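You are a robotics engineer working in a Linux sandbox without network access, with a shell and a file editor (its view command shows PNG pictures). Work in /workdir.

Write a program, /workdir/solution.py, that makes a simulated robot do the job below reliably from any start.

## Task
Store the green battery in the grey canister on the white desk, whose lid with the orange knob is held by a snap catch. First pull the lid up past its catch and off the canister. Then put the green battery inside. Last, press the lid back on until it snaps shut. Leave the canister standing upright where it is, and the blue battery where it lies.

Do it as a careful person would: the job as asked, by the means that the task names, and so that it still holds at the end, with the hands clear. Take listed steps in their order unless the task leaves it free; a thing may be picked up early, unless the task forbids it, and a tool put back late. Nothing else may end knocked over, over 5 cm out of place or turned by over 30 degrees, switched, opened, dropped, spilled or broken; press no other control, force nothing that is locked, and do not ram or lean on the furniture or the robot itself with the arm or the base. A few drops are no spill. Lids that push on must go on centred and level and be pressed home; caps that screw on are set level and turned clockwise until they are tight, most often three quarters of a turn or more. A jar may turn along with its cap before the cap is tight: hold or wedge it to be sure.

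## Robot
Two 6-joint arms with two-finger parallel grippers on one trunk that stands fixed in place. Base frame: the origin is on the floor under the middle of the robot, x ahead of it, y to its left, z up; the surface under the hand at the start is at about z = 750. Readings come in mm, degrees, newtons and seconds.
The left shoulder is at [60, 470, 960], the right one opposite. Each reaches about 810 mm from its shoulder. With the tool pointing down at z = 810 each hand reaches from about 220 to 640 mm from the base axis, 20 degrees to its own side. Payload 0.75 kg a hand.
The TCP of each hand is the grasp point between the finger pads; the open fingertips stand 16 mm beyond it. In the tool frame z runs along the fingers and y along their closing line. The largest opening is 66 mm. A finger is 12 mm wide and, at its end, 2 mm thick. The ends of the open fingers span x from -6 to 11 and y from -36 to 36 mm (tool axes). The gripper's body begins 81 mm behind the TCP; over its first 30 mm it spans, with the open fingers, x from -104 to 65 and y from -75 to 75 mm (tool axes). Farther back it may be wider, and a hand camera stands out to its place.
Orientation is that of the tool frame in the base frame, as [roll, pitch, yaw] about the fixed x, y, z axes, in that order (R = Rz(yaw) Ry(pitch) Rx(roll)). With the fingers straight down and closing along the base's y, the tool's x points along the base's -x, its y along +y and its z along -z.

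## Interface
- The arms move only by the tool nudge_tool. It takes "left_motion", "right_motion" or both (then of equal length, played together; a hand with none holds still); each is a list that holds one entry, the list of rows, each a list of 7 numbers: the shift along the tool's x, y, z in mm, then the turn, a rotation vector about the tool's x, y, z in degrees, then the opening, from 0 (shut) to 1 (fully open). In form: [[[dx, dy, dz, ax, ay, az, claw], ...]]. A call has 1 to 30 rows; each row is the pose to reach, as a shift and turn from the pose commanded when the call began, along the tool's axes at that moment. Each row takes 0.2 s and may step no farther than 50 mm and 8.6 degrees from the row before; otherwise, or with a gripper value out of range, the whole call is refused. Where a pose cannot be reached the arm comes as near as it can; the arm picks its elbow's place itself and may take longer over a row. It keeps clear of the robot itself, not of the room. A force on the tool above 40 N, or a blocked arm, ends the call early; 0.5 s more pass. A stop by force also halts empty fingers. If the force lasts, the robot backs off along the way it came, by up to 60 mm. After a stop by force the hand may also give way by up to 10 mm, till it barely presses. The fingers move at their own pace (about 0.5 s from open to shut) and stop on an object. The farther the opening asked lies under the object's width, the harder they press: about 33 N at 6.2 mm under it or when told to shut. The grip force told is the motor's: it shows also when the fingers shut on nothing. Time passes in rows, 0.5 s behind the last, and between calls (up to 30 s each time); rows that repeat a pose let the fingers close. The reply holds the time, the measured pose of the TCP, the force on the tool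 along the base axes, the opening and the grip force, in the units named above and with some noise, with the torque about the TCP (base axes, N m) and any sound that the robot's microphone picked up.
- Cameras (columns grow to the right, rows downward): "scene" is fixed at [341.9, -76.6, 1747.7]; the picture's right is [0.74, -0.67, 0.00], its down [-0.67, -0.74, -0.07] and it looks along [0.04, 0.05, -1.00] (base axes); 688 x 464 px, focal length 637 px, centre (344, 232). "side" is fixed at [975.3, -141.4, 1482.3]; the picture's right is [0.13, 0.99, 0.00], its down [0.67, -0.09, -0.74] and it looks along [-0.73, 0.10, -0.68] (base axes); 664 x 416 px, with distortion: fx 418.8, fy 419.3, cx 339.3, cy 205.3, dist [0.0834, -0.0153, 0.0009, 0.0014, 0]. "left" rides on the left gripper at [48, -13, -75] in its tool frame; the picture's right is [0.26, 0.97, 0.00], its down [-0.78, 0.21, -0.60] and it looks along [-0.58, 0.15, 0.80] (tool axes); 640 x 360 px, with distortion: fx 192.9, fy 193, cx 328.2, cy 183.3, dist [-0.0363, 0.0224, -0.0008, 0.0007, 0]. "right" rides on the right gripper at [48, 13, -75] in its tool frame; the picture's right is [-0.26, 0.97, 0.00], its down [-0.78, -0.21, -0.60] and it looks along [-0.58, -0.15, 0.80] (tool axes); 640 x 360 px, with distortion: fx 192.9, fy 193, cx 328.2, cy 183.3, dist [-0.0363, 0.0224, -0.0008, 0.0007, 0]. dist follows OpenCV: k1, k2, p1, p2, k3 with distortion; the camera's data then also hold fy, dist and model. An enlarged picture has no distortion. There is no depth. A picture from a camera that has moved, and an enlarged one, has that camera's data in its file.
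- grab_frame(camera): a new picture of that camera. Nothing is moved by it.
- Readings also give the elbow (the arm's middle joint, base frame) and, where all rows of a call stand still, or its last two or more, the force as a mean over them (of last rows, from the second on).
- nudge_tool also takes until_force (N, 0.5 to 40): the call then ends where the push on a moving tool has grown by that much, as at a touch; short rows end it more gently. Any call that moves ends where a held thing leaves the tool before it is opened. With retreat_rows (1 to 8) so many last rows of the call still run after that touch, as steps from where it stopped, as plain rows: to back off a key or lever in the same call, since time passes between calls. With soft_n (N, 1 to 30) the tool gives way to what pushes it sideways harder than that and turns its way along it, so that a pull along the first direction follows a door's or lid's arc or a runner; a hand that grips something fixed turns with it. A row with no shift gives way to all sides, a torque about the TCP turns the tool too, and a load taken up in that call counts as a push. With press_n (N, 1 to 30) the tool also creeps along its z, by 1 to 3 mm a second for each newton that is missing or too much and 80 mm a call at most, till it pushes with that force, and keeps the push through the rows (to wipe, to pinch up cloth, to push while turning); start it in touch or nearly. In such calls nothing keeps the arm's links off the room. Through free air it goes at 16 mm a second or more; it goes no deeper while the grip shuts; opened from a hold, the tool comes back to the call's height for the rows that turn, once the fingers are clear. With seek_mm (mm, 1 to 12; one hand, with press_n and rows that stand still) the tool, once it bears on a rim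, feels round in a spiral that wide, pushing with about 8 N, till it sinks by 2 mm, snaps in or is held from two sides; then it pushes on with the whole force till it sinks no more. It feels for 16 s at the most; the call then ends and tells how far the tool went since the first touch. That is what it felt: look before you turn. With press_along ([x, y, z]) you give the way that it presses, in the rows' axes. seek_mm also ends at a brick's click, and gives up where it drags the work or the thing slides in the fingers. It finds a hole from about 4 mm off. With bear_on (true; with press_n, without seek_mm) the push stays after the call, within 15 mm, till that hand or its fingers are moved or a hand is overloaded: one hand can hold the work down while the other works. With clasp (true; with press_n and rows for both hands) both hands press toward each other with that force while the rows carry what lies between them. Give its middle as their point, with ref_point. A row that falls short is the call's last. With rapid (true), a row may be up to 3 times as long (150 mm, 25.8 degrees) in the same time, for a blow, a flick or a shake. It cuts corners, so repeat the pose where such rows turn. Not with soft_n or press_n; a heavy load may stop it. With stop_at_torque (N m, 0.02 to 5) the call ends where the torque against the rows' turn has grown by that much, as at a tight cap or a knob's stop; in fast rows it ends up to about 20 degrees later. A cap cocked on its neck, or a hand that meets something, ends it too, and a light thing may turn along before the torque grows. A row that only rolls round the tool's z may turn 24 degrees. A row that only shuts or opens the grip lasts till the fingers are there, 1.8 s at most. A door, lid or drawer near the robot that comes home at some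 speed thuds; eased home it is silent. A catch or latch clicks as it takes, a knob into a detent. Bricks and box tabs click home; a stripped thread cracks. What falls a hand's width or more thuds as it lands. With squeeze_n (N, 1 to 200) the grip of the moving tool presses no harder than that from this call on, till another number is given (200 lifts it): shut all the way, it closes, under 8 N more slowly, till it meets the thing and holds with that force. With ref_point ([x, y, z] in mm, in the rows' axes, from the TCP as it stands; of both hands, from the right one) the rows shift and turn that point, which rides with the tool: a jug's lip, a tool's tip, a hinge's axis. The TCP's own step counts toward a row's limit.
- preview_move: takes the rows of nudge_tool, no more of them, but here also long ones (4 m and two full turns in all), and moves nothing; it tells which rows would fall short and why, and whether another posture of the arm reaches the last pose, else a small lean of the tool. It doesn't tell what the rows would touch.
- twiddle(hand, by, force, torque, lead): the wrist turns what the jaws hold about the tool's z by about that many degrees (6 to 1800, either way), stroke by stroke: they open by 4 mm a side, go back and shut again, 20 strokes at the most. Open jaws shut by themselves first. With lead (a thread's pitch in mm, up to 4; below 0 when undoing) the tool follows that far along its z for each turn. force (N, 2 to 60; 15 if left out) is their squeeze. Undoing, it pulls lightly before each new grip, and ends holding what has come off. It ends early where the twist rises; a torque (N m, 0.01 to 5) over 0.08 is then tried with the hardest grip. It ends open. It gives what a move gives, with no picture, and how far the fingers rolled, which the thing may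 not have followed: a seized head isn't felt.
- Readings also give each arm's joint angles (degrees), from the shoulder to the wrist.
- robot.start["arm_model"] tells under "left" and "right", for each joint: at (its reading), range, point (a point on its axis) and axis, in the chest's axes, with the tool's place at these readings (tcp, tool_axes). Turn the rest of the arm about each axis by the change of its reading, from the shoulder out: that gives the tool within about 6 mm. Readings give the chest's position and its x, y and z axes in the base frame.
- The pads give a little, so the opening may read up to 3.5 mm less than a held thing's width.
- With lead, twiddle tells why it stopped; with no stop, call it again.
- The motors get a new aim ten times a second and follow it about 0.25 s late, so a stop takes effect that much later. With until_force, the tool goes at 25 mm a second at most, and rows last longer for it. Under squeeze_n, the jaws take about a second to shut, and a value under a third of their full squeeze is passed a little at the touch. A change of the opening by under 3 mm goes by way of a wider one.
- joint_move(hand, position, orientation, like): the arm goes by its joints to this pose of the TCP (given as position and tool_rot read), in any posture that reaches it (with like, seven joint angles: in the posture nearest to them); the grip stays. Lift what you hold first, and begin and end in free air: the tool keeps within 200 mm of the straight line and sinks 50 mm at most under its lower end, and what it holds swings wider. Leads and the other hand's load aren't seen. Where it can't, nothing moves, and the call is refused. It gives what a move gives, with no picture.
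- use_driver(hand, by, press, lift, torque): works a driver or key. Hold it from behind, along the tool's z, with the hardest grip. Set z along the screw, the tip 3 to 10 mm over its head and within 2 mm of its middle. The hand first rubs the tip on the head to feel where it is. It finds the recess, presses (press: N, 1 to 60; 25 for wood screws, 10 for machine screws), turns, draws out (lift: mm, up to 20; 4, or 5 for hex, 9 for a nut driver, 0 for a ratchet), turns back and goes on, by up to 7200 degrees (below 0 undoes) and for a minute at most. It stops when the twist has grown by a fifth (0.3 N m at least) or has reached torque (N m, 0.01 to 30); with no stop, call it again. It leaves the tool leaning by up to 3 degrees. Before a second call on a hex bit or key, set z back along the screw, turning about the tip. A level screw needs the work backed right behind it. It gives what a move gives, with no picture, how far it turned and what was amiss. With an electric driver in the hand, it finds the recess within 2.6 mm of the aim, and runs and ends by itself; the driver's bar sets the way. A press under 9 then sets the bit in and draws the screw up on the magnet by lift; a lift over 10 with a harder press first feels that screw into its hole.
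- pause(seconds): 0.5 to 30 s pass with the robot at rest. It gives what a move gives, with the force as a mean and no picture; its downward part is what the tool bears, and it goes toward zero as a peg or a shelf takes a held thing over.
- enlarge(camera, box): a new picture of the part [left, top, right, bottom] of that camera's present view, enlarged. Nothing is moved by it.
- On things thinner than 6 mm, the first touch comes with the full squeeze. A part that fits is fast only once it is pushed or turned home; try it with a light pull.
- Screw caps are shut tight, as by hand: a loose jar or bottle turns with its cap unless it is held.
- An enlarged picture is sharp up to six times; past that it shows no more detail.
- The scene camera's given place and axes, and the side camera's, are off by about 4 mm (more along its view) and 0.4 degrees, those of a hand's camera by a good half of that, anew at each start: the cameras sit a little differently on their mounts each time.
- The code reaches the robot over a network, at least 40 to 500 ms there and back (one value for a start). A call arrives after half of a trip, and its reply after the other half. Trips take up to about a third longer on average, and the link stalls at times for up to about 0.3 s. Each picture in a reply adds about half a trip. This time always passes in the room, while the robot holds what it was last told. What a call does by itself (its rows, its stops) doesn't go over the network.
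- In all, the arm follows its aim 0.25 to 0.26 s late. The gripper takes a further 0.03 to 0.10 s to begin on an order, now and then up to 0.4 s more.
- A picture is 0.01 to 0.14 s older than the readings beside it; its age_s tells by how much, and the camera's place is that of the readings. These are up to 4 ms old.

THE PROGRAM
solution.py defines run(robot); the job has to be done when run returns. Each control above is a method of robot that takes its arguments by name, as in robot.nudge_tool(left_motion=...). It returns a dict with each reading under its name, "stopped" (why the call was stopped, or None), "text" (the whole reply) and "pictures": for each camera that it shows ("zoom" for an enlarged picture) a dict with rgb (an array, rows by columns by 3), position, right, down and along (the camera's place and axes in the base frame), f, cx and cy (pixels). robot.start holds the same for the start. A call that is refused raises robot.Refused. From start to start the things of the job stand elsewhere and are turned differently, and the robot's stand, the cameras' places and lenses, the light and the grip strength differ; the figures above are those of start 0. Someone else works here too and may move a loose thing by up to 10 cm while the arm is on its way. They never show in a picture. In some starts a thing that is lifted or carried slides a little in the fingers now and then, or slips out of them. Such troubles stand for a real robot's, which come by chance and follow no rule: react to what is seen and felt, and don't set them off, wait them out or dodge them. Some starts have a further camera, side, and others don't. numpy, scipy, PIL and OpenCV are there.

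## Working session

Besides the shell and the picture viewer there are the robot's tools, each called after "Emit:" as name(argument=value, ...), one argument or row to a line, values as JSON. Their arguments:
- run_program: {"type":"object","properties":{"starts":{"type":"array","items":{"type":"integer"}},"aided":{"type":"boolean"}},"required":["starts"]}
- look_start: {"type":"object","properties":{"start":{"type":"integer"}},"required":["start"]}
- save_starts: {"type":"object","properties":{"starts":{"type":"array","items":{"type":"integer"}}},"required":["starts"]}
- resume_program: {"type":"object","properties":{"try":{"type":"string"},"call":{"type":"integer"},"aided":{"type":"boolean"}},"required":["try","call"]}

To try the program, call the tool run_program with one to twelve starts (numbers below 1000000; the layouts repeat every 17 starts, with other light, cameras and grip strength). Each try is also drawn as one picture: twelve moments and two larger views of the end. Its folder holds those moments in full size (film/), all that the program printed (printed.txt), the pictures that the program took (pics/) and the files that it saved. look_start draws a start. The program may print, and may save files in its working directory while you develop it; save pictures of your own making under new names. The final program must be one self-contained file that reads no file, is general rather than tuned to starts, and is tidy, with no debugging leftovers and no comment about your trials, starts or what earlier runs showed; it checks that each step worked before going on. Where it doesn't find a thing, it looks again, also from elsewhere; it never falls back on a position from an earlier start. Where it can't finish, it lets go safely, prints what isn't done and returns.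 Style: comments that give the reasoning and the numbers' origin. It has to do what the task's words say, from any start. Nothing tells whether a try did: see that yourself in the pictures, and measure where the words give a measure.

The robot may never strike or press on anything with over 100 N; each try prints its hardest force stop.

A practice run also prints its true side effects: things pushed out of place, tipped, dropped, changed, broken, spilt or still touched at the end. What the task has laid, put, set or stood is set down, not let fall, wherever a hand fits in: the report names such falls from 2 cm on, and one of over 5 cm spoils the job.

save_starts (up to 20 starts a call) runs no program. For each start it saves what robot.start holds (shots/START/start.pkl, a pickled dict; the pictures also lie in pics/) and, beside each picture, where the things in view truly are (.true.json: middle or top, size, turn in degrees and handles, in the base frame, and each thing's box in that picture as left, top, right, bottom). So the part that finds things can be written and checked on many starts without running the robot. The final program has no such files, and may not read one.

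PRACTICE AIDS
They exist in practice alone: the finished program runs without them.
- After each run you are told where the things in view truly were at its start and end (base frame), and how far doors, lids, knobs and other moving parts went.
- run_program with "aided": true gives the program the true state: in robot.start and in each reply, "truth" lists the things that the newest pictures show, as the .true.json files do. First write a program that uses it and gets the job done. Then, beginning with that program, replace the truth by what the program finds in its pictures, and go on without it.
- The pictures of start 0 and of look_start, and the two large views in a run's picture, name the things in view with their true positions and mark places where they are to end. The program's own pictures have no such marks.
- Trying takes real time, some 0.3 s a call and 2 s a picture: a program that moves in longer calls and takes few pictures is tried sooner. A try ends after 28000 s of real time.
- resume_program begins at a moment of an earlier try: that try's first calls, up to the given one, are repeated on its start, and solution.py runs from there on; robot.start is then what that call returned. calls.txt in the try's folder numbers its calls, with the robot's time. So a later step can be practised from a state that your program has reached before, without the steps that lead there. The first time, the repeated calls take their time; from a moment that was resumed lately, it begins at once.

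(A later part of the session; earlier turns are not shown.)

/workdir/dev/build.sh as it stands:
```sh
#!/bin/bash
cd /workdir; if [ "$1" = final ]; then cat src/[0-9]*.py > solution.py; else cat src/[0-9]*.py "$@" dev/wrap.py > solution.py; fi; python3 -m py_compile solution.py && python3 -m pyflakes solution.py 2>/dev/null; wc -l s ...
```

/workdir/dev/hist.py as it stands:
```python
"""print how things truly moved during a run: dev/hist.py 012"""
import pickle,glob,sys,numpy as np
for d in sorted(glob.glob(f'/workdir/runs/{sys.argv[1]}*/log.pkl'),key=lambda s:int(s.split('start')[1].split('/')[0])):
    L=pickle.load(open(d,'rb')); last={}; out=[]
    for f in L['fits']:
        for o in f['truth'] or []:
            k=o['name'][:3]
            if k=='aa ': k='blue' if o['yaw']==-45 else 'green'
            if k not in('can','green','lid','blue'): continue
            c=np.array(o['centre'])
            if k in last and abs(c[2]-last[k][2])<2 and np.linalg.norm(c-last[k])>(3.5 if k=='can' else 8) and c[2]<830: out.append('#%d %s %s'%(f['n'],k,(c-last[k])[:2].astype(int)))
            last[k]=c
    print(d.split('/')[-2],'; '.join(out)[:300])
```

```bash
cd /workdir && cat src/3_plan.py; cat dev/wrap.py
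```

```text
# ---------------------------------------------------------------- planning

PLATE_X, PLATE_Z = 183.0, 835.0           # front edge and top of the plate that the arms stand on
KNOB_GRIP = np.array([2.5, 0.0, 7.5])     # the knob's widest part here leaves the tips 4 mm over the lid
DEEPEST = 66.0                            # the TCP under the rim; rail and hand camera meet the rim at 71
FLOOR_Z = CELL_Z + 4                      # a battery's middle on the canister's floor
LONGEST_FALL = 43.0                       # of that middle; the battery's lower end falls less far

# Reach to spare.  In a nearly straight arm the joints' friction reads as a force
# of 16 N over the sine of the elbow's bend, and 40 N stop the move; this leaves 25 N.
EASY_SLACK = 38.0


class Desk:
    """A map of the bare desk: the largest light, plain area round some places known to be on it."""

    CELL = 4.0

    def __init__(self, scene, hand, places):
        self.places = [at_height(place, DESK_Z) for place in places]
        self.points, pixels = scene.level_grid(np.mean(self.places, axis=0), 420, self.CELL)
        # A hand's camera fills in where the scene camera's view ends.  It may point
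        # 4 degrees off, which is 30 mm on the desk right under it, and more farther out.
        filled = (self.room_in(self.bare(hand)) > 30) & (length((self.points - hand.pose.p)[..., :2]) < 450)
        self.room = self.room_in(np.where(scene.shows(pixels), self.bare(scene), filled))

    def bare(self, view):
        pixels = view.project(self.points)
        shade = np.log(sample(cv2.GaussianBlur(view.rgb.mean(2), (0, 0), 2.0), pixels) + 20)
        near = np.min([length(self.points - place) for place in self.places], axis=0) < 160
        light = shade > np.percentile(shade[near], 80) - 0.45         # shadows pass, the floor does not
        plain = light & (np.hypot(*np.gradient(shade)) < 0.017) & view.shows(pixels)
        labels, _ = ndimage.label(ndimage.binary_opening(plain, iterations=5))
        return labels == 1 + np.bincount(labels[near], minlength=2)[1:].argmax()

    def room_in(self, area):
        return self.CELL * ndimage.distance_transform_edt(np.pad(area, 1))[1:-1, 1:-1]

    def spots(self, least):
        """Places, 24 mm apart, with at least that much bare desk all round, and how much they have.

        A white wall looks like more desk, so only the ground near the things counts.
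        """
        points, room = self.points[::6, ::6], self.room[::6, ::6]
        good = (room >= least) & (length(points - np.mean(self.places, axis=0)) < 300)
        return list(zip(points[good], room[good]))

    def room_at(self, place):
        column, row = np.clip((place - self.points[0, 0])[:2] / self.CELL + 0.5, 0, len(self.room) - 1).astype(int)
        return self.room[row, column]


def gaps_to_post(balls, middle, radius, top):
    """Distance of each ball from an upright cylinder on the desk."""
    beside, above = length(balls[:, :2] - middle[:2]) - radius, balls[:, 2] - top
    outside = np.hypot(np.maximum(beside, 0), np.maximum(above, 0))
    return outside + np.minimum(np.maximum(beside, above), 0) - balls[:, 3]


def short_of(value, wanted):
    return max(0.0, wanted - value)


def knob_grip(arm, place, lean):
    """The tool pose that holds the knob of a level lid at `place`."""
    return pose_with(KNOB_GRIP, place + UP * KNOB_Z, arm.outward(place, lean))


def lid_lean(arm, places):
    """The lean at which the arm can hold the lid 50 mm higher than the rim over all these places."""
    return max(arm.least_lean(at_height(place, RIM_Z + 50 + KNOB_Z + KNOB_GRIP[2]), EASY_SLACK) for place in places)


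def carrying_lid(arm, place, axis=UP):
    """The tool pose that has the lid at `place` with that axis, however it sits in the fingers."""
    R = arm.outward(place)
    return pose_with(arm.held.p, place, swing(UP, axis) @ swing(R @ arm.held.axis, UP) @ R)


def plunge(arm, rim, depth):
    """The tool pose, as upright as the reach lets it be, with the TCP that far inside the canister."""
    lean = arm.least_lean(rim - UP * depth, np.interp(depth, (-70, DEEPEST), (EASY_SLACK, 18)))
    depth = min(depth, DEEPEST - 60 * np.tan(np.radians(lean)))       # leaning lowers the hand camera
    return pose_with(np.array([1.0, 0.0, -depth]), rim, arm.outward(rim, lean))


class CellGrip:
    """A grip across one end of a lying battery, the fingers leaning along it toward `yaw`.

    The gripper is wider than the canister and cannot reach its floor.  Held
    like this, the battery points down when the fingers are upright, and its
    free end gets as near to the floor as it can.
    """

    def __init__(self, arm, yaw, lean, roll):
        self.arm, self.yaw, self.lean, self.roll = arm, yaw, lean, roll
        self.R = leaning(yaw, lean, roll)
        # The fingers' lowest corner stays 1.2 mm over the desk, and the battery's
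        # end stands out 3 mm behind their rear edge, which slopes by 12.4 degrees.
        height = CELL_RADIUS - 1.2 - 8 * abs(np.sin(np.radians(roll)))
        edge = np.array([TIP_X[1], 0, TIP_Z]) - about_y(-12.4)[:, 2] * height / np.cos(np.radians(lean + 12.4))
        self.middle = edge - about_y(lean)[:, 0] * (CELL_LENGTH / 2 - 3)

    def at(self, place):
        """The tool pose that has the battery's middle at `place`."""
        return pose_with(self.middle, place, self.R)


class Room:
    """Where things were last seen, and the moves that keep clear of them."""

    def __init__(self, arms):
        self.arms = arms
        self.desk = None
        self.can = None                   # the middle of its rim
        self.lid = self.green = self.blue = None

    def other(self, arm):
        return self.arms[arm is self.arms[0]]

    def nearer_arm(self):
        return min(self.arms, key=lambda arm: length(self.can - arm.shoulder))

    def clearance(self, balls, other):
        """Distance of each of an arm's balls from the things, the robot's plate and the other arm's balls."""
        posts = []
        if self.can is not None:
            posts.append((self.can, CAN_RADIUS, RIM_Z))
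        if self.lid:
            posts += [(self.lid.p, LID_RADIUS, self.lid.p[2] + 24), (self.lid.p, 11, self.lid.p[2] + LID_HEIGHT)]
        if self.blue:
            posts.append((self.blue.p, 32, CELL_Z + CELL_RADIUS))
        plate = np.hypot(np.maximum(balls[:, 0] - PLATE_X, 0), np.maximum(balls[:, 2] - PLATE_Z, 0))
        apart = (length(balls[:, None, :3] - other[:, :3]) - other[:, 3]).min(1)
        return np.min([np.minimum(plate, apart) - balls[:, 3]] + [gaps_to_post(balls, *post) for post in posts], axis=0)

    def way(self, arm, goal):
        """Stations to the joints `goal`, with the shoulder raised at either end where that helps.

        The moving tool trails by some 20 mm and a load may swing down, so nearness
        costs until the gap is about 70 mm.
        """
        other = self.other(arm).balls(self.other(arm).aim)

        def gaps(q):
            balls = arm.balls(q)
            return np.minimum(self.clearance(balls, other), balls[:, 2] - balls[:, 3] - DESK_Z)

        def nearness(a, b):
            steps = np.abs((b - a) / [2, 2, 3, 5, 5, 8]).max()        # of about 20 mm
            along = np.array([gaps(q) for q in np.linspace(a, b, int(steps) + 2)])
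            return steps * np.exp(-along / 15).sum(1).mean() if along.min() > least else np.inf

        least = min(gaps(arm.aim).min() - 4, gaps(goal).min() - 4, 12)
        starts, goals = ([(q, 0.01 * rise + nearness(end, q)) for rise in (0, 8, 16, 26)
                          for q in [end - rise * np.eye(6)[1]] if arm.allows(q)] for end in (arm.aim, goal))
        return cheapest([(first + nearness(a, b) + last, [a, b, goal]) for a, first in starts for b, last in goals],
                        f"there is no clear way for the {arm.side} arm")

    def strain(self, arm, pose):
        """How awkward it is to come down on this pose from 40 mm above; infinite where it can't be done.

        The weights make each shortfall comparable with a millimetre of the battery's fall.
        """
        poses = [pose, pose.shifted(UP * 40)]
        slack = min(map(arm.slack, poses))
        if slack < 12:
            return np.inf
        joints = [arm.solve(pose) for pose in poses]
        if not all(map(arm.allows, joints)) or np.abs(joints[0] - joints[1]).max() > 40:
            return np.inf
        gap = min(self.clearance(arm.balls(q), self.other(arm).resting).min() for q in joints)
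        if gap < 10:
            return np.inf
        bend = min(abs(q[4]) for q in joints)         # a straight wrist has to spin to make small turns
        under_wrist = self.desk.room_at(pose.p - pose.axis * arm.hand)    # over bare desk nothing is in its way
        return (0.3 * short_of(slack, EASY_SLACK) + 0.25 * short_of(gap, 30) + 0.25 * short_of(bend, 20)
                + 0.02 * short_of(under_wrist, 80))

    def fall(self, grip):
        """How far the battery's middle would drop in the canister."""
        return plunge(grip.arm, self.can, DEEPEST).apply(grip.middle)[2] - self.can[2] + RIM_Z - FLOOR_Z

    def cell_grip(self, cell, present=None, leans=range(0, 53, 4), rolls=range(-20, 21, 4)):
        """The cost and the best of the grips on this battery, keeping near a `present` one."""
        best = np.inf, None
        for arm, sign, lean, roll in itertools.product(self.arms, (-1, 1), leans, rolls):
            grip = CellGrip(arm, heading(sign * cell.axis), lean, roll)
            cost = self.strain(arm, grip.at(cell.p)) + 0.4 * abs(roll) + 0.2 * short_of(44, lean)
            if present:
                cost += 5 * (arm is not present.arm) + 0.1 * min(length(turn_vector(grip.R @ present.R.T)), 50)
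            if cost < best[0]:
                fall = self.fall(grip)
                cost += fall if fall < LONGEST_FALL else LONGEST_FALL + 8     # it has to be taken twice
                best = min(best, (cost, grip), key=lambda choice: choice[0])
        return best

    def cell_spot(self, grip):
        """The tool pose, if any, that lays the held battery where a grip for a short fall can be had."""
        arm, best = grip.arm, (np.inf, None)
        for (spot, room), turned in itertools.product(self.desk.spots(50)[::2], range(-80, 81, 20)):
            place, yaw = at_height(spot, CELL_Z), heading(spot - arm.shoulder) + turned
            pose = CellGrip(arm, yaw, grip.lean, 0).at(place)
            cost = self.strain(arm, pose) + 0.02 * length(place - self.green.p) + 0.1 * short_of(room, 90)
            if cost < np.inf:
                more, second = self.cell_grip(Pose(place, about_z(yaw) @ about_y(90)), leans=(28, 40), rolls=(0,))
                if cost + more < best[0] and self.fall(second) < LONGEST_FALL - 2:
                    best = cost + more, pose
        return best[1]

    def lid_spot(self):
        """An arm and a free spot for the lid, near the canister and out of the way to the green battery."""
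        grip = self.cell_grip(self.green)[1]
        reaching = grip.arm.balls(grip.arm.solve(grip.at(self.green.p))) if grip else np.array([[*self.green.p, 30]])
        choices = []
        for arm, (spot, room) in itertools.product(self.arms, self.desk.spots(LID_RADIUS + 14)):
            lean = lid_lean(arm, [self.can, spot])
            apart = min(gaps_to_post(reaching, spot, LID_RADIUS, DESK_Z + LID_HEIGHT).min(),
                        length(spot - self.green.p) - LID_RADIUS - CELL_LENGTH / 2)
            if lean <= 40 and apart > 15:
                cost = self.strain(arm, knob_grip(arm, spot, lean)) + 0.4 * lean + 0.02 * length(spot - self.can)
                if self.blue:                         # the lid is better not carried over it
                    cost += 0.05 * short_of(length((np.linspace(spot, self.can) - self.blue.p)[:, :2]).min(), 90)
                choices.append((cost + 0.15 * short_of(room, 110) + 0.2 * short_of(apart, 60), (arm, spot)))
        return cheapest(choices, "there is no free spot for the lid within reach")


def cheapest(choices, complaint):
    cost, choice = min(choices, key=lambda pair: pair[0], default=(np.inf, None))
    if cost == np.inf:
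        raise Trouble(complaint)
    return choice


# ======== development wrapper
import pickle as _pk, os as _os
np.set_printoptions(suppress=True,precision=1,linewidth=170)
import builtins as _bi
_OUT=open('trace.txt','w')
def print(*a,**k):
    _bi.print(*a,file=_OUT,flush=True); t=' '.join(map(str,a))
    if t.startswith(('Trouble','Done','Not done')) or 'REFUSED' in t: _bi.print('#%d'%_LOG['n'],t[:200])
    elif "'heard'" in t: _bi.print(t.split()[0],t[t.index("'heard'")+9:][:40],end='; ')
_LOG={'fits':[],'moves':[],'n':0,'truth':None,'t':0}
class _Spy:
    def __init__(s,r): s._r=r; s.start=r.start; s.Refused=r.Refused; _LOG['truth']=r.start.get('truth')
    def __getattr__(s,name):
        def call(**kw):
            _LOG['n']+=1
            try: r=getattr(s._r,name)(**kw)
            except s.Refused as e:
                print('#%d REFUSED'%_LOG['n'],name,e); raise
            if r.get('truth') and r.get('pictures'): _LOG['truth']=r['truth']
            _LOG['t']=r.get('time',_LOG['t'])
            odd={k:v for k,v in r.items() if v and not k.startswith(('left_','right_','chest')) and 'joints allow' not in k and k not in('text','pictures','time','truth','taken','stops so far') and not k.startswith('stopped in')}
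            if odd: print('#%d'%_LOG['n'],name,odd)
            return r
        return call
def _truth():
    return ' | '.join('%s %s t%s y%s'%(o['name'][:3],[int(v) for v in o['centre']],o['tilt'],int(o['yaw'])) for o in (_LOG['truth'] or []) if o['name'][:3] in('can','lid','aa ') and not(o['name'][:2]=='aa' and o['yaw']==-45))
_fit=fit_outline
def fit_outline(view,outline,guess,shift,tilt):
    pose,share=_fit(view,outline,guess,shift,tilt)
    tr=_truth(); print('#%d t%.0f fit %s p'%(_LOG['n'],_LOG['t'],outline.__name__[:-8]),pose.p,'d',pose.p-guess.p,'axis',np.degrees(pose.axis),'share %.2f'%share,tr if tr!=_LOG.get('tr') else ''); _LOG['tr']=tr
    im=np.ascontiguousarray(view.rgb[...,::-1]).astype(np.uint8)
    _LOG['fits'].append(dict(n=_LOG['n'],name=outline.__name__,png=cv2.imencode('.png',im)[1],hid=cv2.imencode('.png',view.hidden)[1],cam=(view.pose.p,view.pose.R),focal=view.focal,centre=view.centre,dist=view.dist,guess=(guess.p,guess.R),pose=(pose.p,pose.R),shift=shift,tilt=tilt,share=share,truth=_LOG['truth']))
    px=view.project(pose.apply(np.concatenate(outline(view,pose))))
    for p,ok in zip(px,view.shows(px)): cv2.circle(im,tuple(np.round((np.clip(p,-99,9999)-.5)*8).astype(int).tolist()),8,(0,0,255) if ok else(255,0,0),-1,cv2.LINE_AA,3)
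    cv2.imwrite('fit_%03d_%02d_%s.jpg'%(_LOG['n'],len(_LOG['fits']),outline.__name__[:3]),im)
    return pose,share
_send=Arm.send
def _send2(s,commands,*a,**k):
    try: return _send(s,commands,*a,**k)
    finally:
        qc=min(s.postures(s.command),key=lambda q:length(q-s.joints))
        _LOG['moves'].append(dict(n=_LOG['n'],t=_LOG['t'],side=s.side,qc=qc,qm=s.joints,aim=s.aim,lead=s.lead.copy(),trim=s.trim.copy(),F=s.force,w=s.opening,p=s.reading.p,pa=s.links(s.aim)[2].p,rows=len(commands)))
Arm.send=_send2
_settle=Arm.settle
def _settle2(s,goal,point,*a,**k):
    n=_LOG['n']; e0=s.pose.apply(point)-goal.apply(point); ok=_settle(s,goal,point,*a,**k)
    print('#%d settle'%_LOG['n'],ok,'rounds',_LOG['n']-n,e0,'->',s.pose.apply(point)-goal.apply(point),turn_vector(s.pose.R@goal.R.T),'q',s.joints.round())
    return ok
Arm.settle=_settle2
_grip=Arm.grip
def _grip2(s,*a,**k):
    _grip(s,*a,**k); print('#%d grip'%_LOG['n'],s.side,a,'->',s.opening)
Arm.grip=_grip2
def _trace(cls,name,show=None):
    fn=getattr(cls,name)
    def w(s,*a,**k):
        if not show: print('#%d t%.0f >> %s'%(_LOG['n'],_LOG['t'],name),*[getattr(x,'side',x) for x in a if isinstance(x,(Arm,str,np.ndarray))])
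        r=fn(s,*a,**k)
        if show: print('#%d t%.0f << %s'%(_LOG['n'],_LOG['t'],name),*show(s,r))
        return r
    setattr(cls,name,w)
for _n in 'take_lid_off store_cell put_lid_on take_lid lay_lid_aside lay_cell_down lower_cell_in free_hands'.split(): _trace(Job,_n)
_trace(Job,'choose_grip',lambda s,g:(g.arm.side,round(g.yaw),g.lean,g.roll,'fall',round(s.room.fall(g)),s.room.green.p,g.arm.solve(g.at(s.room.green.p)).round()))
_trace(Job,'seat_lid',lambda s,r:(r,s.room.can))
_trace(Job,'press_lid',lambda s,r:(r,))
_trace(Job,'cell_inside',lambda s,r:(r,))
_trace(Arm,'level',lambda s,r:(r.p,'skew',turn_vector(s.skew)))
_trace(Arm,'set_down',lambda s,r:(r.p,))
_desk=Desk.__init__
def _desk2(s,v,h,places):
    _desk(s,v,h,places); px=v.project(s.points)
    im=np.where(v.shows(px)[...,None],sample(v.rgb,px),0.8*sample(h.rgb,h.project(s.points)))[...,::-1].astype(np.uint8).copy(); im[s.room>0,0]//=2
    cv2.imwrite('desk.png',im[::-1])
Desk.__init__=_desk2
_trace(Room,'lid_spot',lambda s,r:(r[0].side,r[1],lid_lean(r[0],[s.can,r[1]])))
_run=run
def run(robot):
    try: _run(_Spy(robot))
    finally: _pk.dump(_LOG,open('log.pkl','wb'))
```

```bash
cd /workdir && cat src/1_vision.py
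```

```text
# ---------------------------------------------------------------- pictures

def camera_pose(picture):
    axes = np.column_stack([picture[k] for k in ("right", "down", "along")])
    return Pose(picture["position"], Rotation.from_matrix(axes).as_matrix())      # the given axes are rounded


class View:
    """A picture together with its camera; `pose` overrides the camera's given place."""

    def __init__(self, picture, pose=None):
        self.rgb = picture["rgb"].astype(np.float32)
        self.pose = pose or camera_pose(picture)
        self.focal = np.array([picture["f"], picture.get("fy", picture["f"])])
        self.centre = np.array([picture["cx"], picture["cy"]])
        self.dist = np.array(picture.get("dist", np.zeros(5)), float)
        self.size = np.array(self.rgb.shape[1::-1])
        self.hidden = np.zeros(self.rgb.shape[:2], np.uint8)

    def project(self, points):
        local = self.pose.inverse().apply(points)
        x, y = (local[..., k] / np.maximum(local[..., 2], 1.0) for k in (0, 1))
        k1, k2, p1, p2, k3 = self.dist
        r2 = np.minimum(x * x + y * y, 5.0)       # the lens model holds only inside the picture
        gain = 1 + r2 * (k1 + r2 * (k2 + r2 * k3))
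        bent = [x * gain + 2 * p1 * x * y + p2 * (r2 + 2 * x * x),
                y * gain + 2 * p2 * x * y + p1 * (r2 + 2 * y * y)]
        return np.stack(bent, -1) * self.focal + self.centre

    def rays(self, pixels):
        bent = ((np.asarray(pixels, float) - self.centre) / self.focal).reshape(-1, 1, 2)
        flat = cv2.undistortPoints(bent, np.eye(3), self.dist).reshape(-1, 2)
        return unit(np.c_[flat, np.ones(len(flat))] @ self.pose.R.T)

    def on_level(self, pixels, z):
        rays = self.rays(pixels)
        return self.pose.p + rays * ((z - self.pose.p[2]) / np.minimum(rays[:, 2:], -1e-3))

    def shows(self, pixels):
        inside = np.all((pixels > 2) & (pixels < self.size - 2), axis=-1)
        index = np.clip(pixels, 0, self.size - 1).astype(int)
        return inside & (self.hidden[index[..., 1], index[..., 0]] == 0)

    def hide(self, points):
        """Leave out what the convex body with these corners covers."""
        hull = cv2.convexHull(np.clip(self.project(points), -2e4, 2e4).astype(np.int32))
        cv2.fillConvexPoly(self.hidden, hull, 1)

    def box_round(self, points):
        """A box for `enlarge` that holds these points, at most the six times that stay sharp."""
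        pixels = np.clip(self.project(points), 0, self.size)
        low, high = pixels.min(0), pixels.max(0)
        half = np.clip(((high - low) / self.size).max(), 1 / 6, 1) * self.size / 2
        middle = np.clip((low + high) / 2, half, self.size - half)
        return [int(round(v)) for v in (*(middle - half), *(middle + half))]

    def level_grid(self, middle, span, cell):
        """Points of a level square round `middle`, and their pixels."""
        steps = np.arange(-span, span + cell / 2, cell)
        x, y = np.meshgrid(steps, steps)
        points = middle + np.stack([x, y, 0 * x], -1)
        return points, self.project(points)

    def tint(self, colour):
        """How orange, green or blue each pixel is, with the light's cast taken out."""
        smooth = cv2.GaussianBlur(self.rgb, (0, 0), 0.7)
        some = smooth[::4, ::4].reshape(-1, 3)
        white = np.median(some[some.sum(1) >= np.median(some.sum(1))], axis=0) + 1
        r, g, b = np.moveaxis(smooth * white.mean() / white, -1, 0)
        excess = {"orange": np.minimum(r - b, 3 * (r - g)) / 2,
                  "green": g - np.maximum(r, b), "blue": b - np.maximum(r, g)}[colour]
        return excess / (r + g + b + 40)          # the 40 keeps the grain of dark parts out

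    def blobs(self, colour, faint=0.055):
        """Pixels of each clear patch of that colour, out to where it gets `faint`; closing bridges glints."""
        tint = self.tint(colour)
        mask = cv2.morphologyEx((tint > faint).astype(np.uint8), cv2.MORPH_CLOSE, np.ones((5, 5), np.uint8))
        count, labels = cv2.connectedComponents(mask)
        clear = np.bincount(labels[tint > 0.055], minlength=count)
        return [np.argwhere(labels == k)[:, ::-1] + 0.5 for k in range(1, count) if clear[k] >= 12]


class Camera:
    def __init__(self, robot, name):
        self.robot, self.name = robot, name
        self.first = robot.start["pictures"][name]

    def shoot(self, points, pose=None):
        """The whole picture, or one enlarged round these points as seen from `pose`."""
        if points is None:
            return self.robot.grab_frame(camera=self.name)["pictures"][self.name]
        box = View(self.first, pose).box_round(points)
        return self.robot.enlarge(camera=self.name, box=box)["pictures"]["zoom"]

    def look(self, points=None):
        return View(self.shoot(points))


def sample(image, pixels):
    x, y = ((pixels[..., k] - 0.5).astype(np.float32) for k in (0, 1))
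    return cv2.remap(image, x, y, cv2.INTER_LINEAR, borderMode=cv2.BORDER_REPLICATE)


def lathe(profile, count=96):
    """Points on the circles (radius, height) of a round body."""
    angle = np.linspace(0, 2 * np.pi, count, endpoint=False)
    return np.concatenate([np.c_[r * np.cos(angle), r * np.sin(angle), np.full(count, z)] for r, z in profile])


def ball(middle, radius):
    return middle + radius * lathe([(0, -1), (0.7, -0.7), (1, 0), (0.7, 0.7), (0, 1)], 12)


# An outline is a function of a view and of the thing's pose.  It gives the
# curves that show as edges from there, as points in the thing's own frame.

def silhouette(view, pose, points, count):
    pixels = view.project(pose.apply(points))
    hull = cv2.convexHull(pixels.astype(np.float32), returnPoints=False).ravel()
    hull = np.r_[hull, hull[0]]
    along = np.r_[0, np.cumsum(length(np.diff(pixels[hull], axis=0)))]
    even = np.linspace(0, along[-1], count, endpoint=False)
    return np.column_stack([np.interp(even, along, points[hull, k]) for k in range(3)])


def lid_outline(view, pose):
    return [silhouette(view, pose, lathe(LID_PROFILE), 140), silhouette(view, pose, lathe(KNOB_PROFILE), 50)]


def rim_outline(view, pose):
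    return [lathe([(RIM_RADIUS, 0.0)], 160)]


def sleeve_ends(view, pose):
    """The arcs at which a battery's sleeve ends, short of its sides, where the gloss drowns its colour."""
    eye = pose.inverse().apply(view.pose.p)
    half = np.arccos(min(CELL_RADIUS / max(length(eye[:2]), 1e-6), 0.99))
    angle = np.arctan2(eye[1], eye[0]) + 0.85 * np.linspace(-half, half, 14)
    arc = CELL_RADIUS * np.c_[np.cos(angle), np.sin(angle), 0 * angle]
    return [arc + UP * end for end in SLEEVE]


def cell_outline(view, pose):
    body = lathe([(CELL_RADIUS, -CELL_LENGTH / 2), (CELL_RADIUS, CELL_LENGTH / 2)], 48)
    return [silhouette(view, pose, body, 100)] + sleeve_ends(view, pose)


def finger_section(side, opening, back, margin=0.0):
    """Corners of a finger's cross-section, `back` mm from its tip.

    The fingers are wedges; the slopes are read off their outline in pictures.
    """
    xs = (TIP_X[0] - 0.36 * back - margin, TIP_X[1] + 0.22 * back + margin)
    ys = (opening / 2 + 0.10 * back - margin, opening / 2 + 1.8 + 0.45 * back + margin)
    return np.array([[x, side * y, TIP_Z - back] for x in xs for y in ys])


def fingers_outline(view, pose):
    curves = []
    for side in (-1, 1):
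        tip, near, far = (finger_section(side, OPEN, back) for back in (0, 1, 32))
        curves += [np.linspace(near[k], far[k], 14) for k in (0, 3)]
        curves.append(np.linspace(tip[0], tip[2], 12)[1:-1])
    return curves


def fit_outline(view, outline, guess, shift, tilt):
    """Move `guess` until the outline lies on edges of the picture.

    `shift` (mm) and `tilt` (degrees) say how far off the guess may be.  Returns
    the pose and the share of the visible outline that has an edge under it.
    Glints and shadows make edges too, so the first rounds let random handfuls
    of edges vote for a pose; the later ones refine it on the nearest edges.
    """
    image = 100 * np.log(cv2.GaussianBlur(view.rgb, (0, 0), 0.7) + 60)   # contrast, not brightness
    spread = np.r_[np.full(3, shift), np.full(2, tilt)]
    random = np.random.default_rng(0)
    pose, share = guess, 0.0

    def moved(step):
        step = step * spread
        return Pose(pose.p + step[:3], pose.R @ turn([*step[3:], 0]))

    for scope in (2.0, 0.7, 0, 0, 0):
        curves = outline(view, pose)
        points = np.concatenate(curves)
        pixels = view.project(pose.apply(points))
        along = unit(np.concatenate([np.gradient(view.project(pose.apply(c)), axis=0) for c in curves]))
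        seen = view.shows(pixels)
        if seen.sum() < 20:
            return pose, 0.0
        points, pixels, along = points[seen], pixels[seen], along[seen]
        across = along[:, ::-1] * [1, -1]
        slope = np.column_stack([np.sum((view.project(moved(0.01 * e).apply(points)) - pixels) * across, 1) / 0.01
                                 for e in np.eye(5)])

        # Edge strength across the outline, every quarter pixel, averaged a little along it.
        reach = int(np.clip(scope * np.median(length(slope)), 5, 70))
        offsets = np.arange(-4 * reach, 4 * reach + 1) / 4
        line = pixels[:, None] + across[:, None] * offsets[:, None]
        profile = np.mean([sample(image, line + k * along[:, None]) for k in (-1.5, 0, 1.5)], axis=0)
        strength = 4 * length(ndimage.gaussian_filter1d(profile, 2.5, axis=1, order=1))
        edge = (strength == ndimage.maximum_filter1d(strength, 13, axis=1)) & (strength > 1.5) & view.shows(line)
        edge[:, [0, -1]] = False
        weight = edge * strength / (strength + 4)     # a very strong edge counts no more than a clear one
        if edge.sum() < 10:
            return pose, 0.0

        if scope:
            rows, columns = np.nonzero(edge)
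            odds = weight[rows, columns] ** 3
            pick = random.choice(len(rows), (3000, 5), p=odds / odds.sum())
            a, b = slope[rows[pick]], offsets[columns[pick]]
            a[::2, 3:] = 0                            # handfuls of three hit more often
            at = a.transpose(0, 2, 1)
            steps = np.linalg.solve(at @ a + 0.3 * np.eye(5), at @ b[..., None])[..., 0]
            steps[0] = 0
            reward = ndimage.grey_dilation(weight, structure=-(np.arange(-10, 11)[None] / 10.0) ** 2)
            reward[:, [0, -1]] = 0
            index = np.clip(np.round(4 * (steps @ slope.T + reach)), 0, len(offsets) - 1).astype(int)
            votes = reward[np.arange(len(points)), index].mean(1) - 0.004 * np.sum(steps ** 2, 1)
            step = steps[votes.argmax()]
        else:
            step = np.zeros(5)

        for tolerance in (2.0, 1.0, 0.5):
            gap = np.abs(offsets - (slope @ step)[:, None])
            pull = weight / (1 + (gap / tolerance) ** 2) ** 2
            best = pull.argmax(1)
            weighted = slope * pull.max(1)[:, None]
            step = np.linalg.solve(weighted.T @ slope + np.eye(5), weighted.T @ offsets[best])
        share = float(np.mean((edge & (gap < 1.0)).any(1)))
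        pose = moved(step)
    return pose, share


def find_ring(view, middle, radius, span):
    """The middle of the level circle of that radius that shows best within `span` of `middle`."""
    points, pixels = view.level_grid(middle, span + radius + 5, 1.0)
    grey = sample(100 * np.log(cv2.GaussianBlur(view.rgb.mean(2), (0, 0), 1.0) + 60), pixels)
    down, right = np.gradient(grey)
    # Squaring the gradient drops its sign: the ring may be lighter or darker than what is behind it.
    edges = (right + 1j * down) ** 2 * view.shows(pixels)
    edges /= np.abs(edges) + 2.0
    steps = np.arange(-int(radius) - 5, int(radius) + 6)
    spoke = steps[None] + 1j * steps[:, None]
    ring = np.exp(-((np.abs(spoke) - radius) / 2.0) ** 2 - 2j * np.angle(spoke))
    score = fftconvolve(edges, ring, mode="same").real
    score[length(points - middle) > span] = -np.inf
    return points[np.unravel_index(score.argmax(), score.shape)]


def find_patches(view, colour, z, long, wide):
    """Middle and direction of each patch of that colour that, at height z, looks that long and wide."""
    found = []
    for pixels in view.blobs(colour):
        points = view.on_level(pixels, z)
        sight = view.on_level(pixels.mean(0), z)[0] - view.pose.p
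        spread = np.linalg.eigvalsh(np.cov(view.rays(pixels).T))[1:]
        size = length(sight) * np.sqrt(12 * np.maximum(spread, 0))    # the sides of a rectangle that spreads so
        if long[0] < size[1] < long[1] and wide[0] < size[0] < wide[1] and sight[2] < -20:
            smear = sight[:2] / sight[2] * size[0] / 4    # its thickness draws it out along a slanting sight
            axes = np.linalg.eigh(np.cov(points[:, :2].T) - np.outer(smear, smear))[1]
            found.append((view.pose.p + sight, np.r_[axes[:, 1], 0]))
    return found


def find_knobs(view, heights):
    """Where the lid would lie at each of these heights, for each orange patch of its knob's size."""
    return [Pose(p - UP * KNOB_Z) for z in heights for p, _ in find_patches(view, "orange", z + KNOB_Z, (12, 36), (8, 28))]


# Each of these gives the thing's pose, or None where the view does not show it.

def best_fit(view, outline, guesses, shift, tilt):
    fits = [fit_outline(view, outline, guess, shift, tilt) for guess in guesses]
    pose, share = max(fits, key=lambda fit: fit[1], default=(None, 0))
    return pose if share > 0.55 else None         # chance edges cover less than half of an outline


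def find_lid(view, heights, shift, tilt):
    """The lid, found by its knob, with its lower edge near one of these heights."""
    return best_fit(view, lid_outline, find_knobs(view, heights), shift, tilt)


def find_rim(view, near, span, tilt):
    return best_fit(view, rim_outline, [Pose(find_ring(view, near, RIM_RADIUS, span))], 4.0, tilt)


def find_cell(view, colour, near):
    """The battery of that colour nearest to `near`, roughly: by its sleeve alone."""
    cells = [Pose(p, swing(UP, axis)) for p, axis in find_patches(view, colour, CELL_Z, (12, 56), (6, 24))]
    return min(cells, key=lambda cell: length(cell.p - near), default=None)


def fit_cell(view, guess, tilt):
    """The green battery, exactly; the guess need only have about its direction, either way round."""
    blobs = view.blobs("green", 0.022)            # its gloss makes part of it pale
    if not blobs:
        return None
    pieces = [blob for blob in blobs if len(blob) > max(map(len, blobs)) / 5]     # the lettering may part it
    patch = cv2.convexHull(np.vstack(pieces).astype(np.float32))

    def sleeve(cell):
        return cv2.convexHull(view.project(cell.apply(np.vstack(sleeve_ends(view, cell)))).astype(np.float32))

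    def sight_and_size(hull):
        moments = cv2.moments(hull)
        area = max(moments["m00"], 1.0)
        return view.rays([moments["m10"] / area, moments["m01"] / area])[0], np.sqrt(area)

    def onto_patch(cell, scale):
        """Move it till its sleeve has the patch's middle, and `scale` times its size."""
        sight, size = sight_and_size(patch)
        for _ in range(6):
            own_sight, own_size = sight_and_size(sleeve(cell))
            away = swing(own_sight, sight) @ (cell.p - view.pose.p)
            cell = Pose(view.pose.p + away * np.clip(own_size / size / scale, 0.9, 1.1), cell.R)
        return cell

    def overlap(cell):
        common = cv2.intersectConvexConvex(sleeve(cell), patch)[0]
        return common / max(cv2.contourArea(sleeve(cell)) + cv2.contourArea(patch) - common, 1.0)

    guesses = [onto_patch(Pose(guess.p, guess.R @ about_y(flip)), scale) for flip in (0, 180) for scale in (0.97, 1.02, 1.08)]
    fits = [fit_outline(view, cell_outline, cell, 3.0, tilt) for cell in guesses + [guess]]
    score, cell = max(((share + overlap(cell), cell) for cell, share in fits), key=lambda fit: fit[0])
    return cell if score > 1.25 else None
```

```bash
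cd /workdir && dev/build.sh
```

```text
1435 solution.py
```

Emit:
run_program(
  starts=[4,9,3,11,35,39,41,42,44],
  aided=true,
)

```text
start 4: the program ran to its end; ended at 292 s after 155 calls; force stops 0; side effects: none; picture: runs/019_start4/film.png
truly, at the start (base frame, mm): canister middle [383.0, -63.0, 817.0], turned 46.0 degrees; aa battery middle [562.0, 39.0, 757.0], turned -162.0 degrees; lid middle [383.0, -63.0, 893.0], turned 46.0 degrees; aa battery middle [337.0, -165.0, 757.0], turned -45.0 degrees
truly, at the end (base frame, mm): canister middle [384.0, -63.0, 817.0], turned 47.0 degrees; aa battery middle [381.0, -61.0, 761.0], turned -123.0 degrees; lid middle [384.0, -63.0, 893.0], turned 46.0 degrees; aa battery middle [337.0, -165.0, 757.0], turned -45.0 degrees
#21 'pop'}; #148 'snap'}; #155 Done: the green battery is in the canister and the lid has snapped shut.

start 9: the program ran to its end; ended at 212 s after 114 calls; force stops 0; side effects: none; picture: runs/019_start9/film.png
truly, at the start (base frame, mm): canister middle [315.0, -18.0, 817.0], turned -149.0 degrees; aa battery middle [557.0, 107.0, 757.0], turned -113.0 degrees; lid middle [315.0, -18.0, 893.0], turned -149.0 degrees; aa battery middle [202.0, -163.0, 757.0], turned -45.0 degrees
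truly, at the end (base frame, mm): canister middle [317.0, -15.0, 817.0], turned -150.0 degrees; aa battery middle [311.0, -6.0, 761.0], turned -66.0 degrees; aa battery middle [202.0, -163.0, 757.0], turned -45.0 degrees; lid middle [317.0, -15.0, 893.0], turned -148.0 degrees
#20 'pop'}; #107 'snap'}; #114 Done: the green battery is in the canister and the lid has snapped shut.

start 3: the program ran to its end; ended at 189 s after 117 calls; force stops 0; side effects: none; picture: runs/019_start3/film.png
truly, at the start (base frame, mm): canister middle [236.0, 65.0, 817.0], turned -177.0 degrees; aa battery middle [308.0, 289.0, 757.0], turned 76.0 degrees; jewellery tree middle [466.0, 663.0, 873.0], turned -24.0 degrees
truly, at the end (base frame, mm): canister middle [237.0, 67.0, 817.0], turned -176.0 degrees; aa battery middle [238.0, 73.0, 761.0], turned 112.0 degrees; lid middle [237.0, 67.0, 893.0], turned -177.0 degrees
truly, parts that move: ctrl key slides from 0 (shut) to 2 (open) mm: -0 at the start, -0 to -0 on the way, -0 at the end; shift key slides from 0 (shut) to 2 (open) mm: -0 at the start, -0 to -0 on the way, -0 at the end; caps key slides from 0 (shut) to 2 (open) mm: -0 at the start, -0 to -0 on the way, -0 at the end; tab key slides from 0 (shut) to 2 (open) mm: -0 at the start, -0 to -0 on the way, -0 at the end; esc key slides from 0 (shut) to 2 (open) mm: -0 at the start, -0 to -0 on the way, -0 at the end
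#24 'pop'}; #110 'snap'}; #117 Done: the green battery is in the canister and the lid has snapped shut.

start 11: the program ran to its end; ended at 210 s after 116 calls; force stops 0; side effects: none; picture: runs/019_start11/film.png
truly, at the start (base frame, mm): canister middle [333.0, 5.0, 817.0], turned -14.0 degrees; aa battery middle [496.0, -79.0, 757.0], turned -124.0 degrees; lid middle [333.0, 5.0, 893.0], turned -14.0 degrees; aa battery middle [293.0, -209.0, 757.0], turned -45.0 degrees
truly, at the end (base frame, mm): canister middle [334.0, 5.0, 817.0], turned -14.0 degrees; aa battery middle [337.0, 11.0, 761.0], turned -111.0 degrees; aa battery middle [293.0, -209.0, 757.0], turned -45.0 degrees; lid middle [334.0, 5.0, 893.0], turned -14.0 degrees
#21 'pop'}; #109 'snap'}; #116 Done: the green battery is in the canister and the lid has snapped shut.

start 35: the program ran to its end; ended at 167 s after 123 calls; force stops 0; side effects: none; picture: runs/019_start35/film.png
truly, at the start (base frame, mm): canister middle [294.0, -88.0, 817.0], turned 63.0 degrees; aa battery middle [521.0, 36.0, 757.0], turned -81.0 degrees; lid middle [294.0, -88.0, 893.0], turned 63.0 degrees; aa battery middle [231.0, -192.0, 757.0], turned -45.0 degrees
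truly, at the end (base frame, mm): canister middle [294.0, -85.0, 817.0], turned 61.0 degrees; aa battery middle [297.0, -77.0, 761.0], turned -121.0 degrees; lid middle [294.0, -85.0, 893.0], turned 63.0 degrees; aa battery middle [231.0, -192.0, 757.0], turned -45.0 degrees
#21 'pop'}; #116 'snap'}; #123 Done: the green battery is in the canister and the lid has snapped shut.

start 39: the program ran to its end; ended at 158 s after 118 calls; force stops 0; side effects: none; picture: runs/019_start39/film.png
truly, at the start (base frame, mm): canister middle [327.0, -132.0, 817.0], turned 21.0 degrees; aa battery middle [531.0, -57.0, 757.0], turned -14.0 degrees; lid middle [327.0, -132.0, 893.0], turned 21.0 degrees; aa battery middle [353.0, -313.0, 757.0], turned -45.0 degrees
truly, at the end (base frame, mm): canister middle [329.0, -126.0, 817.0], turned 22.0 degrees; aa battery middle [332.0, -123.0, 761.0], turned 53.0 degrees; lid middle [329.0, -127.0, 892.0], turned 22.0 degrees; aa battery middle [353.0, -313.0, 757.0], turned -45.0 degrees
truly, parts that move: ctrl key slides from 0 (shut) to 2 (open) mm: -0 at the start, -0 to -0 on the way, -0 at the end; shift key slides from 0 (shut) to 2 (open) mm: -0 at the start, -0 to -0 on the way, -0 at the end; caps key slides from 0 (shut) to 2 (open) mm: -0 at the start, -0 to -0 on the way, -0 at the end; tab key slides from 0 (shut) to 2 (open) mm: -0 at the start, -0 to -0 on the way, -0 at the end; esc key slides from 0 (shut) to 2 (open) mm: -0 at the start, -0 to -0 on the way, -0 at the end; alt key slides from 0 (shut) to 2 (open) mm: -0 at the start, -0 to -0 on the way, -0 at the end; letter a key slides from 0 (shut) to 2 (open) mm: -0 at the start, -0 to -0 on the way, -0 at the end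; one key slides from 0 (shut) to 2 (open) mm: -0 at the start, -0 to -0 on the way, -0 at the end
#22 'pop'}; #111 'snap'}; #118 Done: the green battery is in the canister and the lid has snapped shut.

start 41: the program ran to its end; ended at 202 s after 113 calls; force stops 0; side effects: none; picture: runs/019_start41/film.png
truly, at the start (base frame, mm): canister middle [352.0, -74.0, 817.0], turned -139.0 degrees; aa battery middle [521.0, -68.0, 757.0], turned 31.0 degrees; lid middle [352.0, -74.0, 893.0], turned -139.0 degrees; aa battery middle [358.0, -318.0, 757.0], turned -45.0 degrees
truly, at the end (base frame, mm): canister middle [355.0, -73.0, 817.0], turned -139.0 degrees; aa battery middle [358.0, -73.0, 761.0], turned 49.0 degrees; lid middle [355.0, -73.0, 893.0], turned -139.0 degrees; aa battery middle [358.0, -318.0, 757.0], turned -45.0 degrees
truly, parts that move: ctrl key slides from 0 (shut) to 2 (open) mm: -0 at the start, -0 to -0 on the way, -0 at the end; shift key slides from 0 (shut) to 2 (open) mm: -0 at the start, -0 to -0 on the way, -0 at the end; caps key slides from 0 (shut) to 2 (open) mm: -0 at the start, -0 to -0 on the way, -0 at the end; tab key slides from 0 (shut) to 2 (open) mm: -0 at the start, -0 to -0 on the way, -0 at the end; esc key slides from 0 (shut) to 2 (open) mm: -0 at the start, -0 to -0 on the way, -0 at the end; alt key slides from 0 (shut) to 2 (open) mm: -0 at the start, -0 to -0 on the way, -0 at the end; letter a key slides from 0 (shut) to 2 (open) mm: -0 at the start, -0 to -0 on the way, -0 at the end; one key slides from 0 (shut) to 2 (open) mm: -0 at the start, -0 to -0 on the way, -0 at the end
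#21 'pop'}; #106 'snap'}; #113 Done: the green battery is in the canister and the lid has snapped shut.

start 42: the program ran to its end; ended at 162 s after 117 calls; force stops 0; side effects: none; picture: runs/019_start42/film.png
truly, at the start (base frame, mm): canister middle [294.0, -86.0, 817.0], turned -98.0 degrees; aa battery middle [488.0, -18.0, 757.0], turned -169.0 degrees; lid middle [294.0, -86.0, 893.0], turned -98.0 degrees; aa battery middle [267.0, -235.0, 757.0], turned -45.0 degrees
truly, at the end (base frame, mm): canister middle [295.0, -85.0, 817.0], turned -98.0 degrees; aa battery middle [292.0, -88.0, 761.0], turned -122.0 degrees; lid middle [295.0, -85.0, 893.0], turned -99.0 degrees; aa battery middle [267.0, -235.0, 757.0], turned -45.0 degrees
truly, parts that move: ctrl key slides from 0 (shut) to 2 (open) mm: -0 at the start, -0 to -0 on the way, -0 at the end; caps key slides from 0 (shut) to 2 (open) mm: -0 at the start, -0 to -0 on the way, -0 at the end; shift key slides from 0 (shut) to 2 (open) mm: -0 at the start, -0 to -0 on the way, -0 at the end; tab key slides from 0 (shut) to 2 (open) mm: -0 at the start, -0 to -0 on the way, -0 at the end; esc key slides from 0 (shut) to 2 (open) mm: -0 at the start, -0 to -0 on the way, -0 at the end
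#21 'pop'}; #110 'snap'}; #117 Done: the green battery is in the canister and the lid has snapped shut.

start 44: the program ran to its end; ended at 153 s after 124 calls; force stops 0; side effects: none; picture: runs/019_start44/film.png
truly, at the start (base frame, mm): canister middle [261.0, -76.0, 817.0], turned -109.0 degrees; aa battery middle [494.0, 74.0, 757.0], turned 52.0 degrees; lid middle [261.0, -76.0, 893.0], turned -109.0 degrees; aa battery middle [211.0, -171.0, 757.0], turned -45.0 degrees
truly, at the end (base frame, mm): canister middle [263.0, -73.0, 817.0], turned -109.0 degrees; aa battery middle [261.0, -74.0, 761.0], turned 60.0 degrees; lid middle [263.0, -73.0, 893.0], turned -109.0 degrees; aa battery middle [211.0, -171.0, 757.0], turned -45.0 degrees
#20 'pop'}; #117 'snap'}; #124 Done: the green battery is in the canister and the lid has snapped shut.
```

```bash
cd /workdir && python3 dev/hist.py 019 2>&1 | cut -c1-260 | head -120; grep -h "choose_grip\|>>" runs/019_start4/trace.txt | cut -c1-200; cat runs/019_start4/printed.txt | tail -5
```

```text
019_start3 #15 green [  -3 -301]; #17 green [  3 301]; #17 green [  -3 -301]; #19 green [  3 301]; #19 green [  -3 -301]; #23 green [  3 301]; #23 green [  -3 -301]; #26 green [  3 301]; #26 green [  -3 -301]; #28 green [  3 301]; #28 green [  -3 -301]; #29 gr
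019_start4 #82 green [-96  71]
019_start9 
019_start11 
019_start35 
019_start39 
019_start41 
019_start42 #111 can [2 3]
019_start44 
#2 t2 >> take_lid_off
#10 t18 >> take_lid right
#26 t41 >> lay_lid_aside right
#40 t65 >> store_cell
#47 t70 << choose_grip right 17 28 20 fall 36 [562.5  32.6 757. ] [43. 65. 43. 13. 39. 22.]
#52 t85 << choose_grip left 9 32 -12 fall 56 [567.9  29.6 757.2] [-48.  61.  52.  31.  44. -79.]
#52 t85 << choose_grip left 9 32 -12 fall 56 [567.9  29.6 757.2] [-48.  61.  52.  31.  44. -79.]
#59 t108 << choose_grip left 18 32 -12 fall 56 [563.4  41.5 755.8] [-49.  62.  51.  34.  49. -90.]
#67 t123 >> lay_cell_down left
#85 t151 << choose_grip right 37 44 -8 fall 35 [467.5 102.1 757. ] [ 60.  63.  50. -31.  35.  40.]
#90 t166 << choose_grip right 30 44 -4 fall 36 [474.5  97.  753.4] [ 60.  63.  52. -38.  33.  55.]
#97 t181 >> lower_cell_in right
#112 t208 >> put_lid_on
#124 t230 >> take_lid right
#21 'pop'}; #148 'snap'}; #155 Done: the green battery is in the canister and the lid has snapped shut.
```

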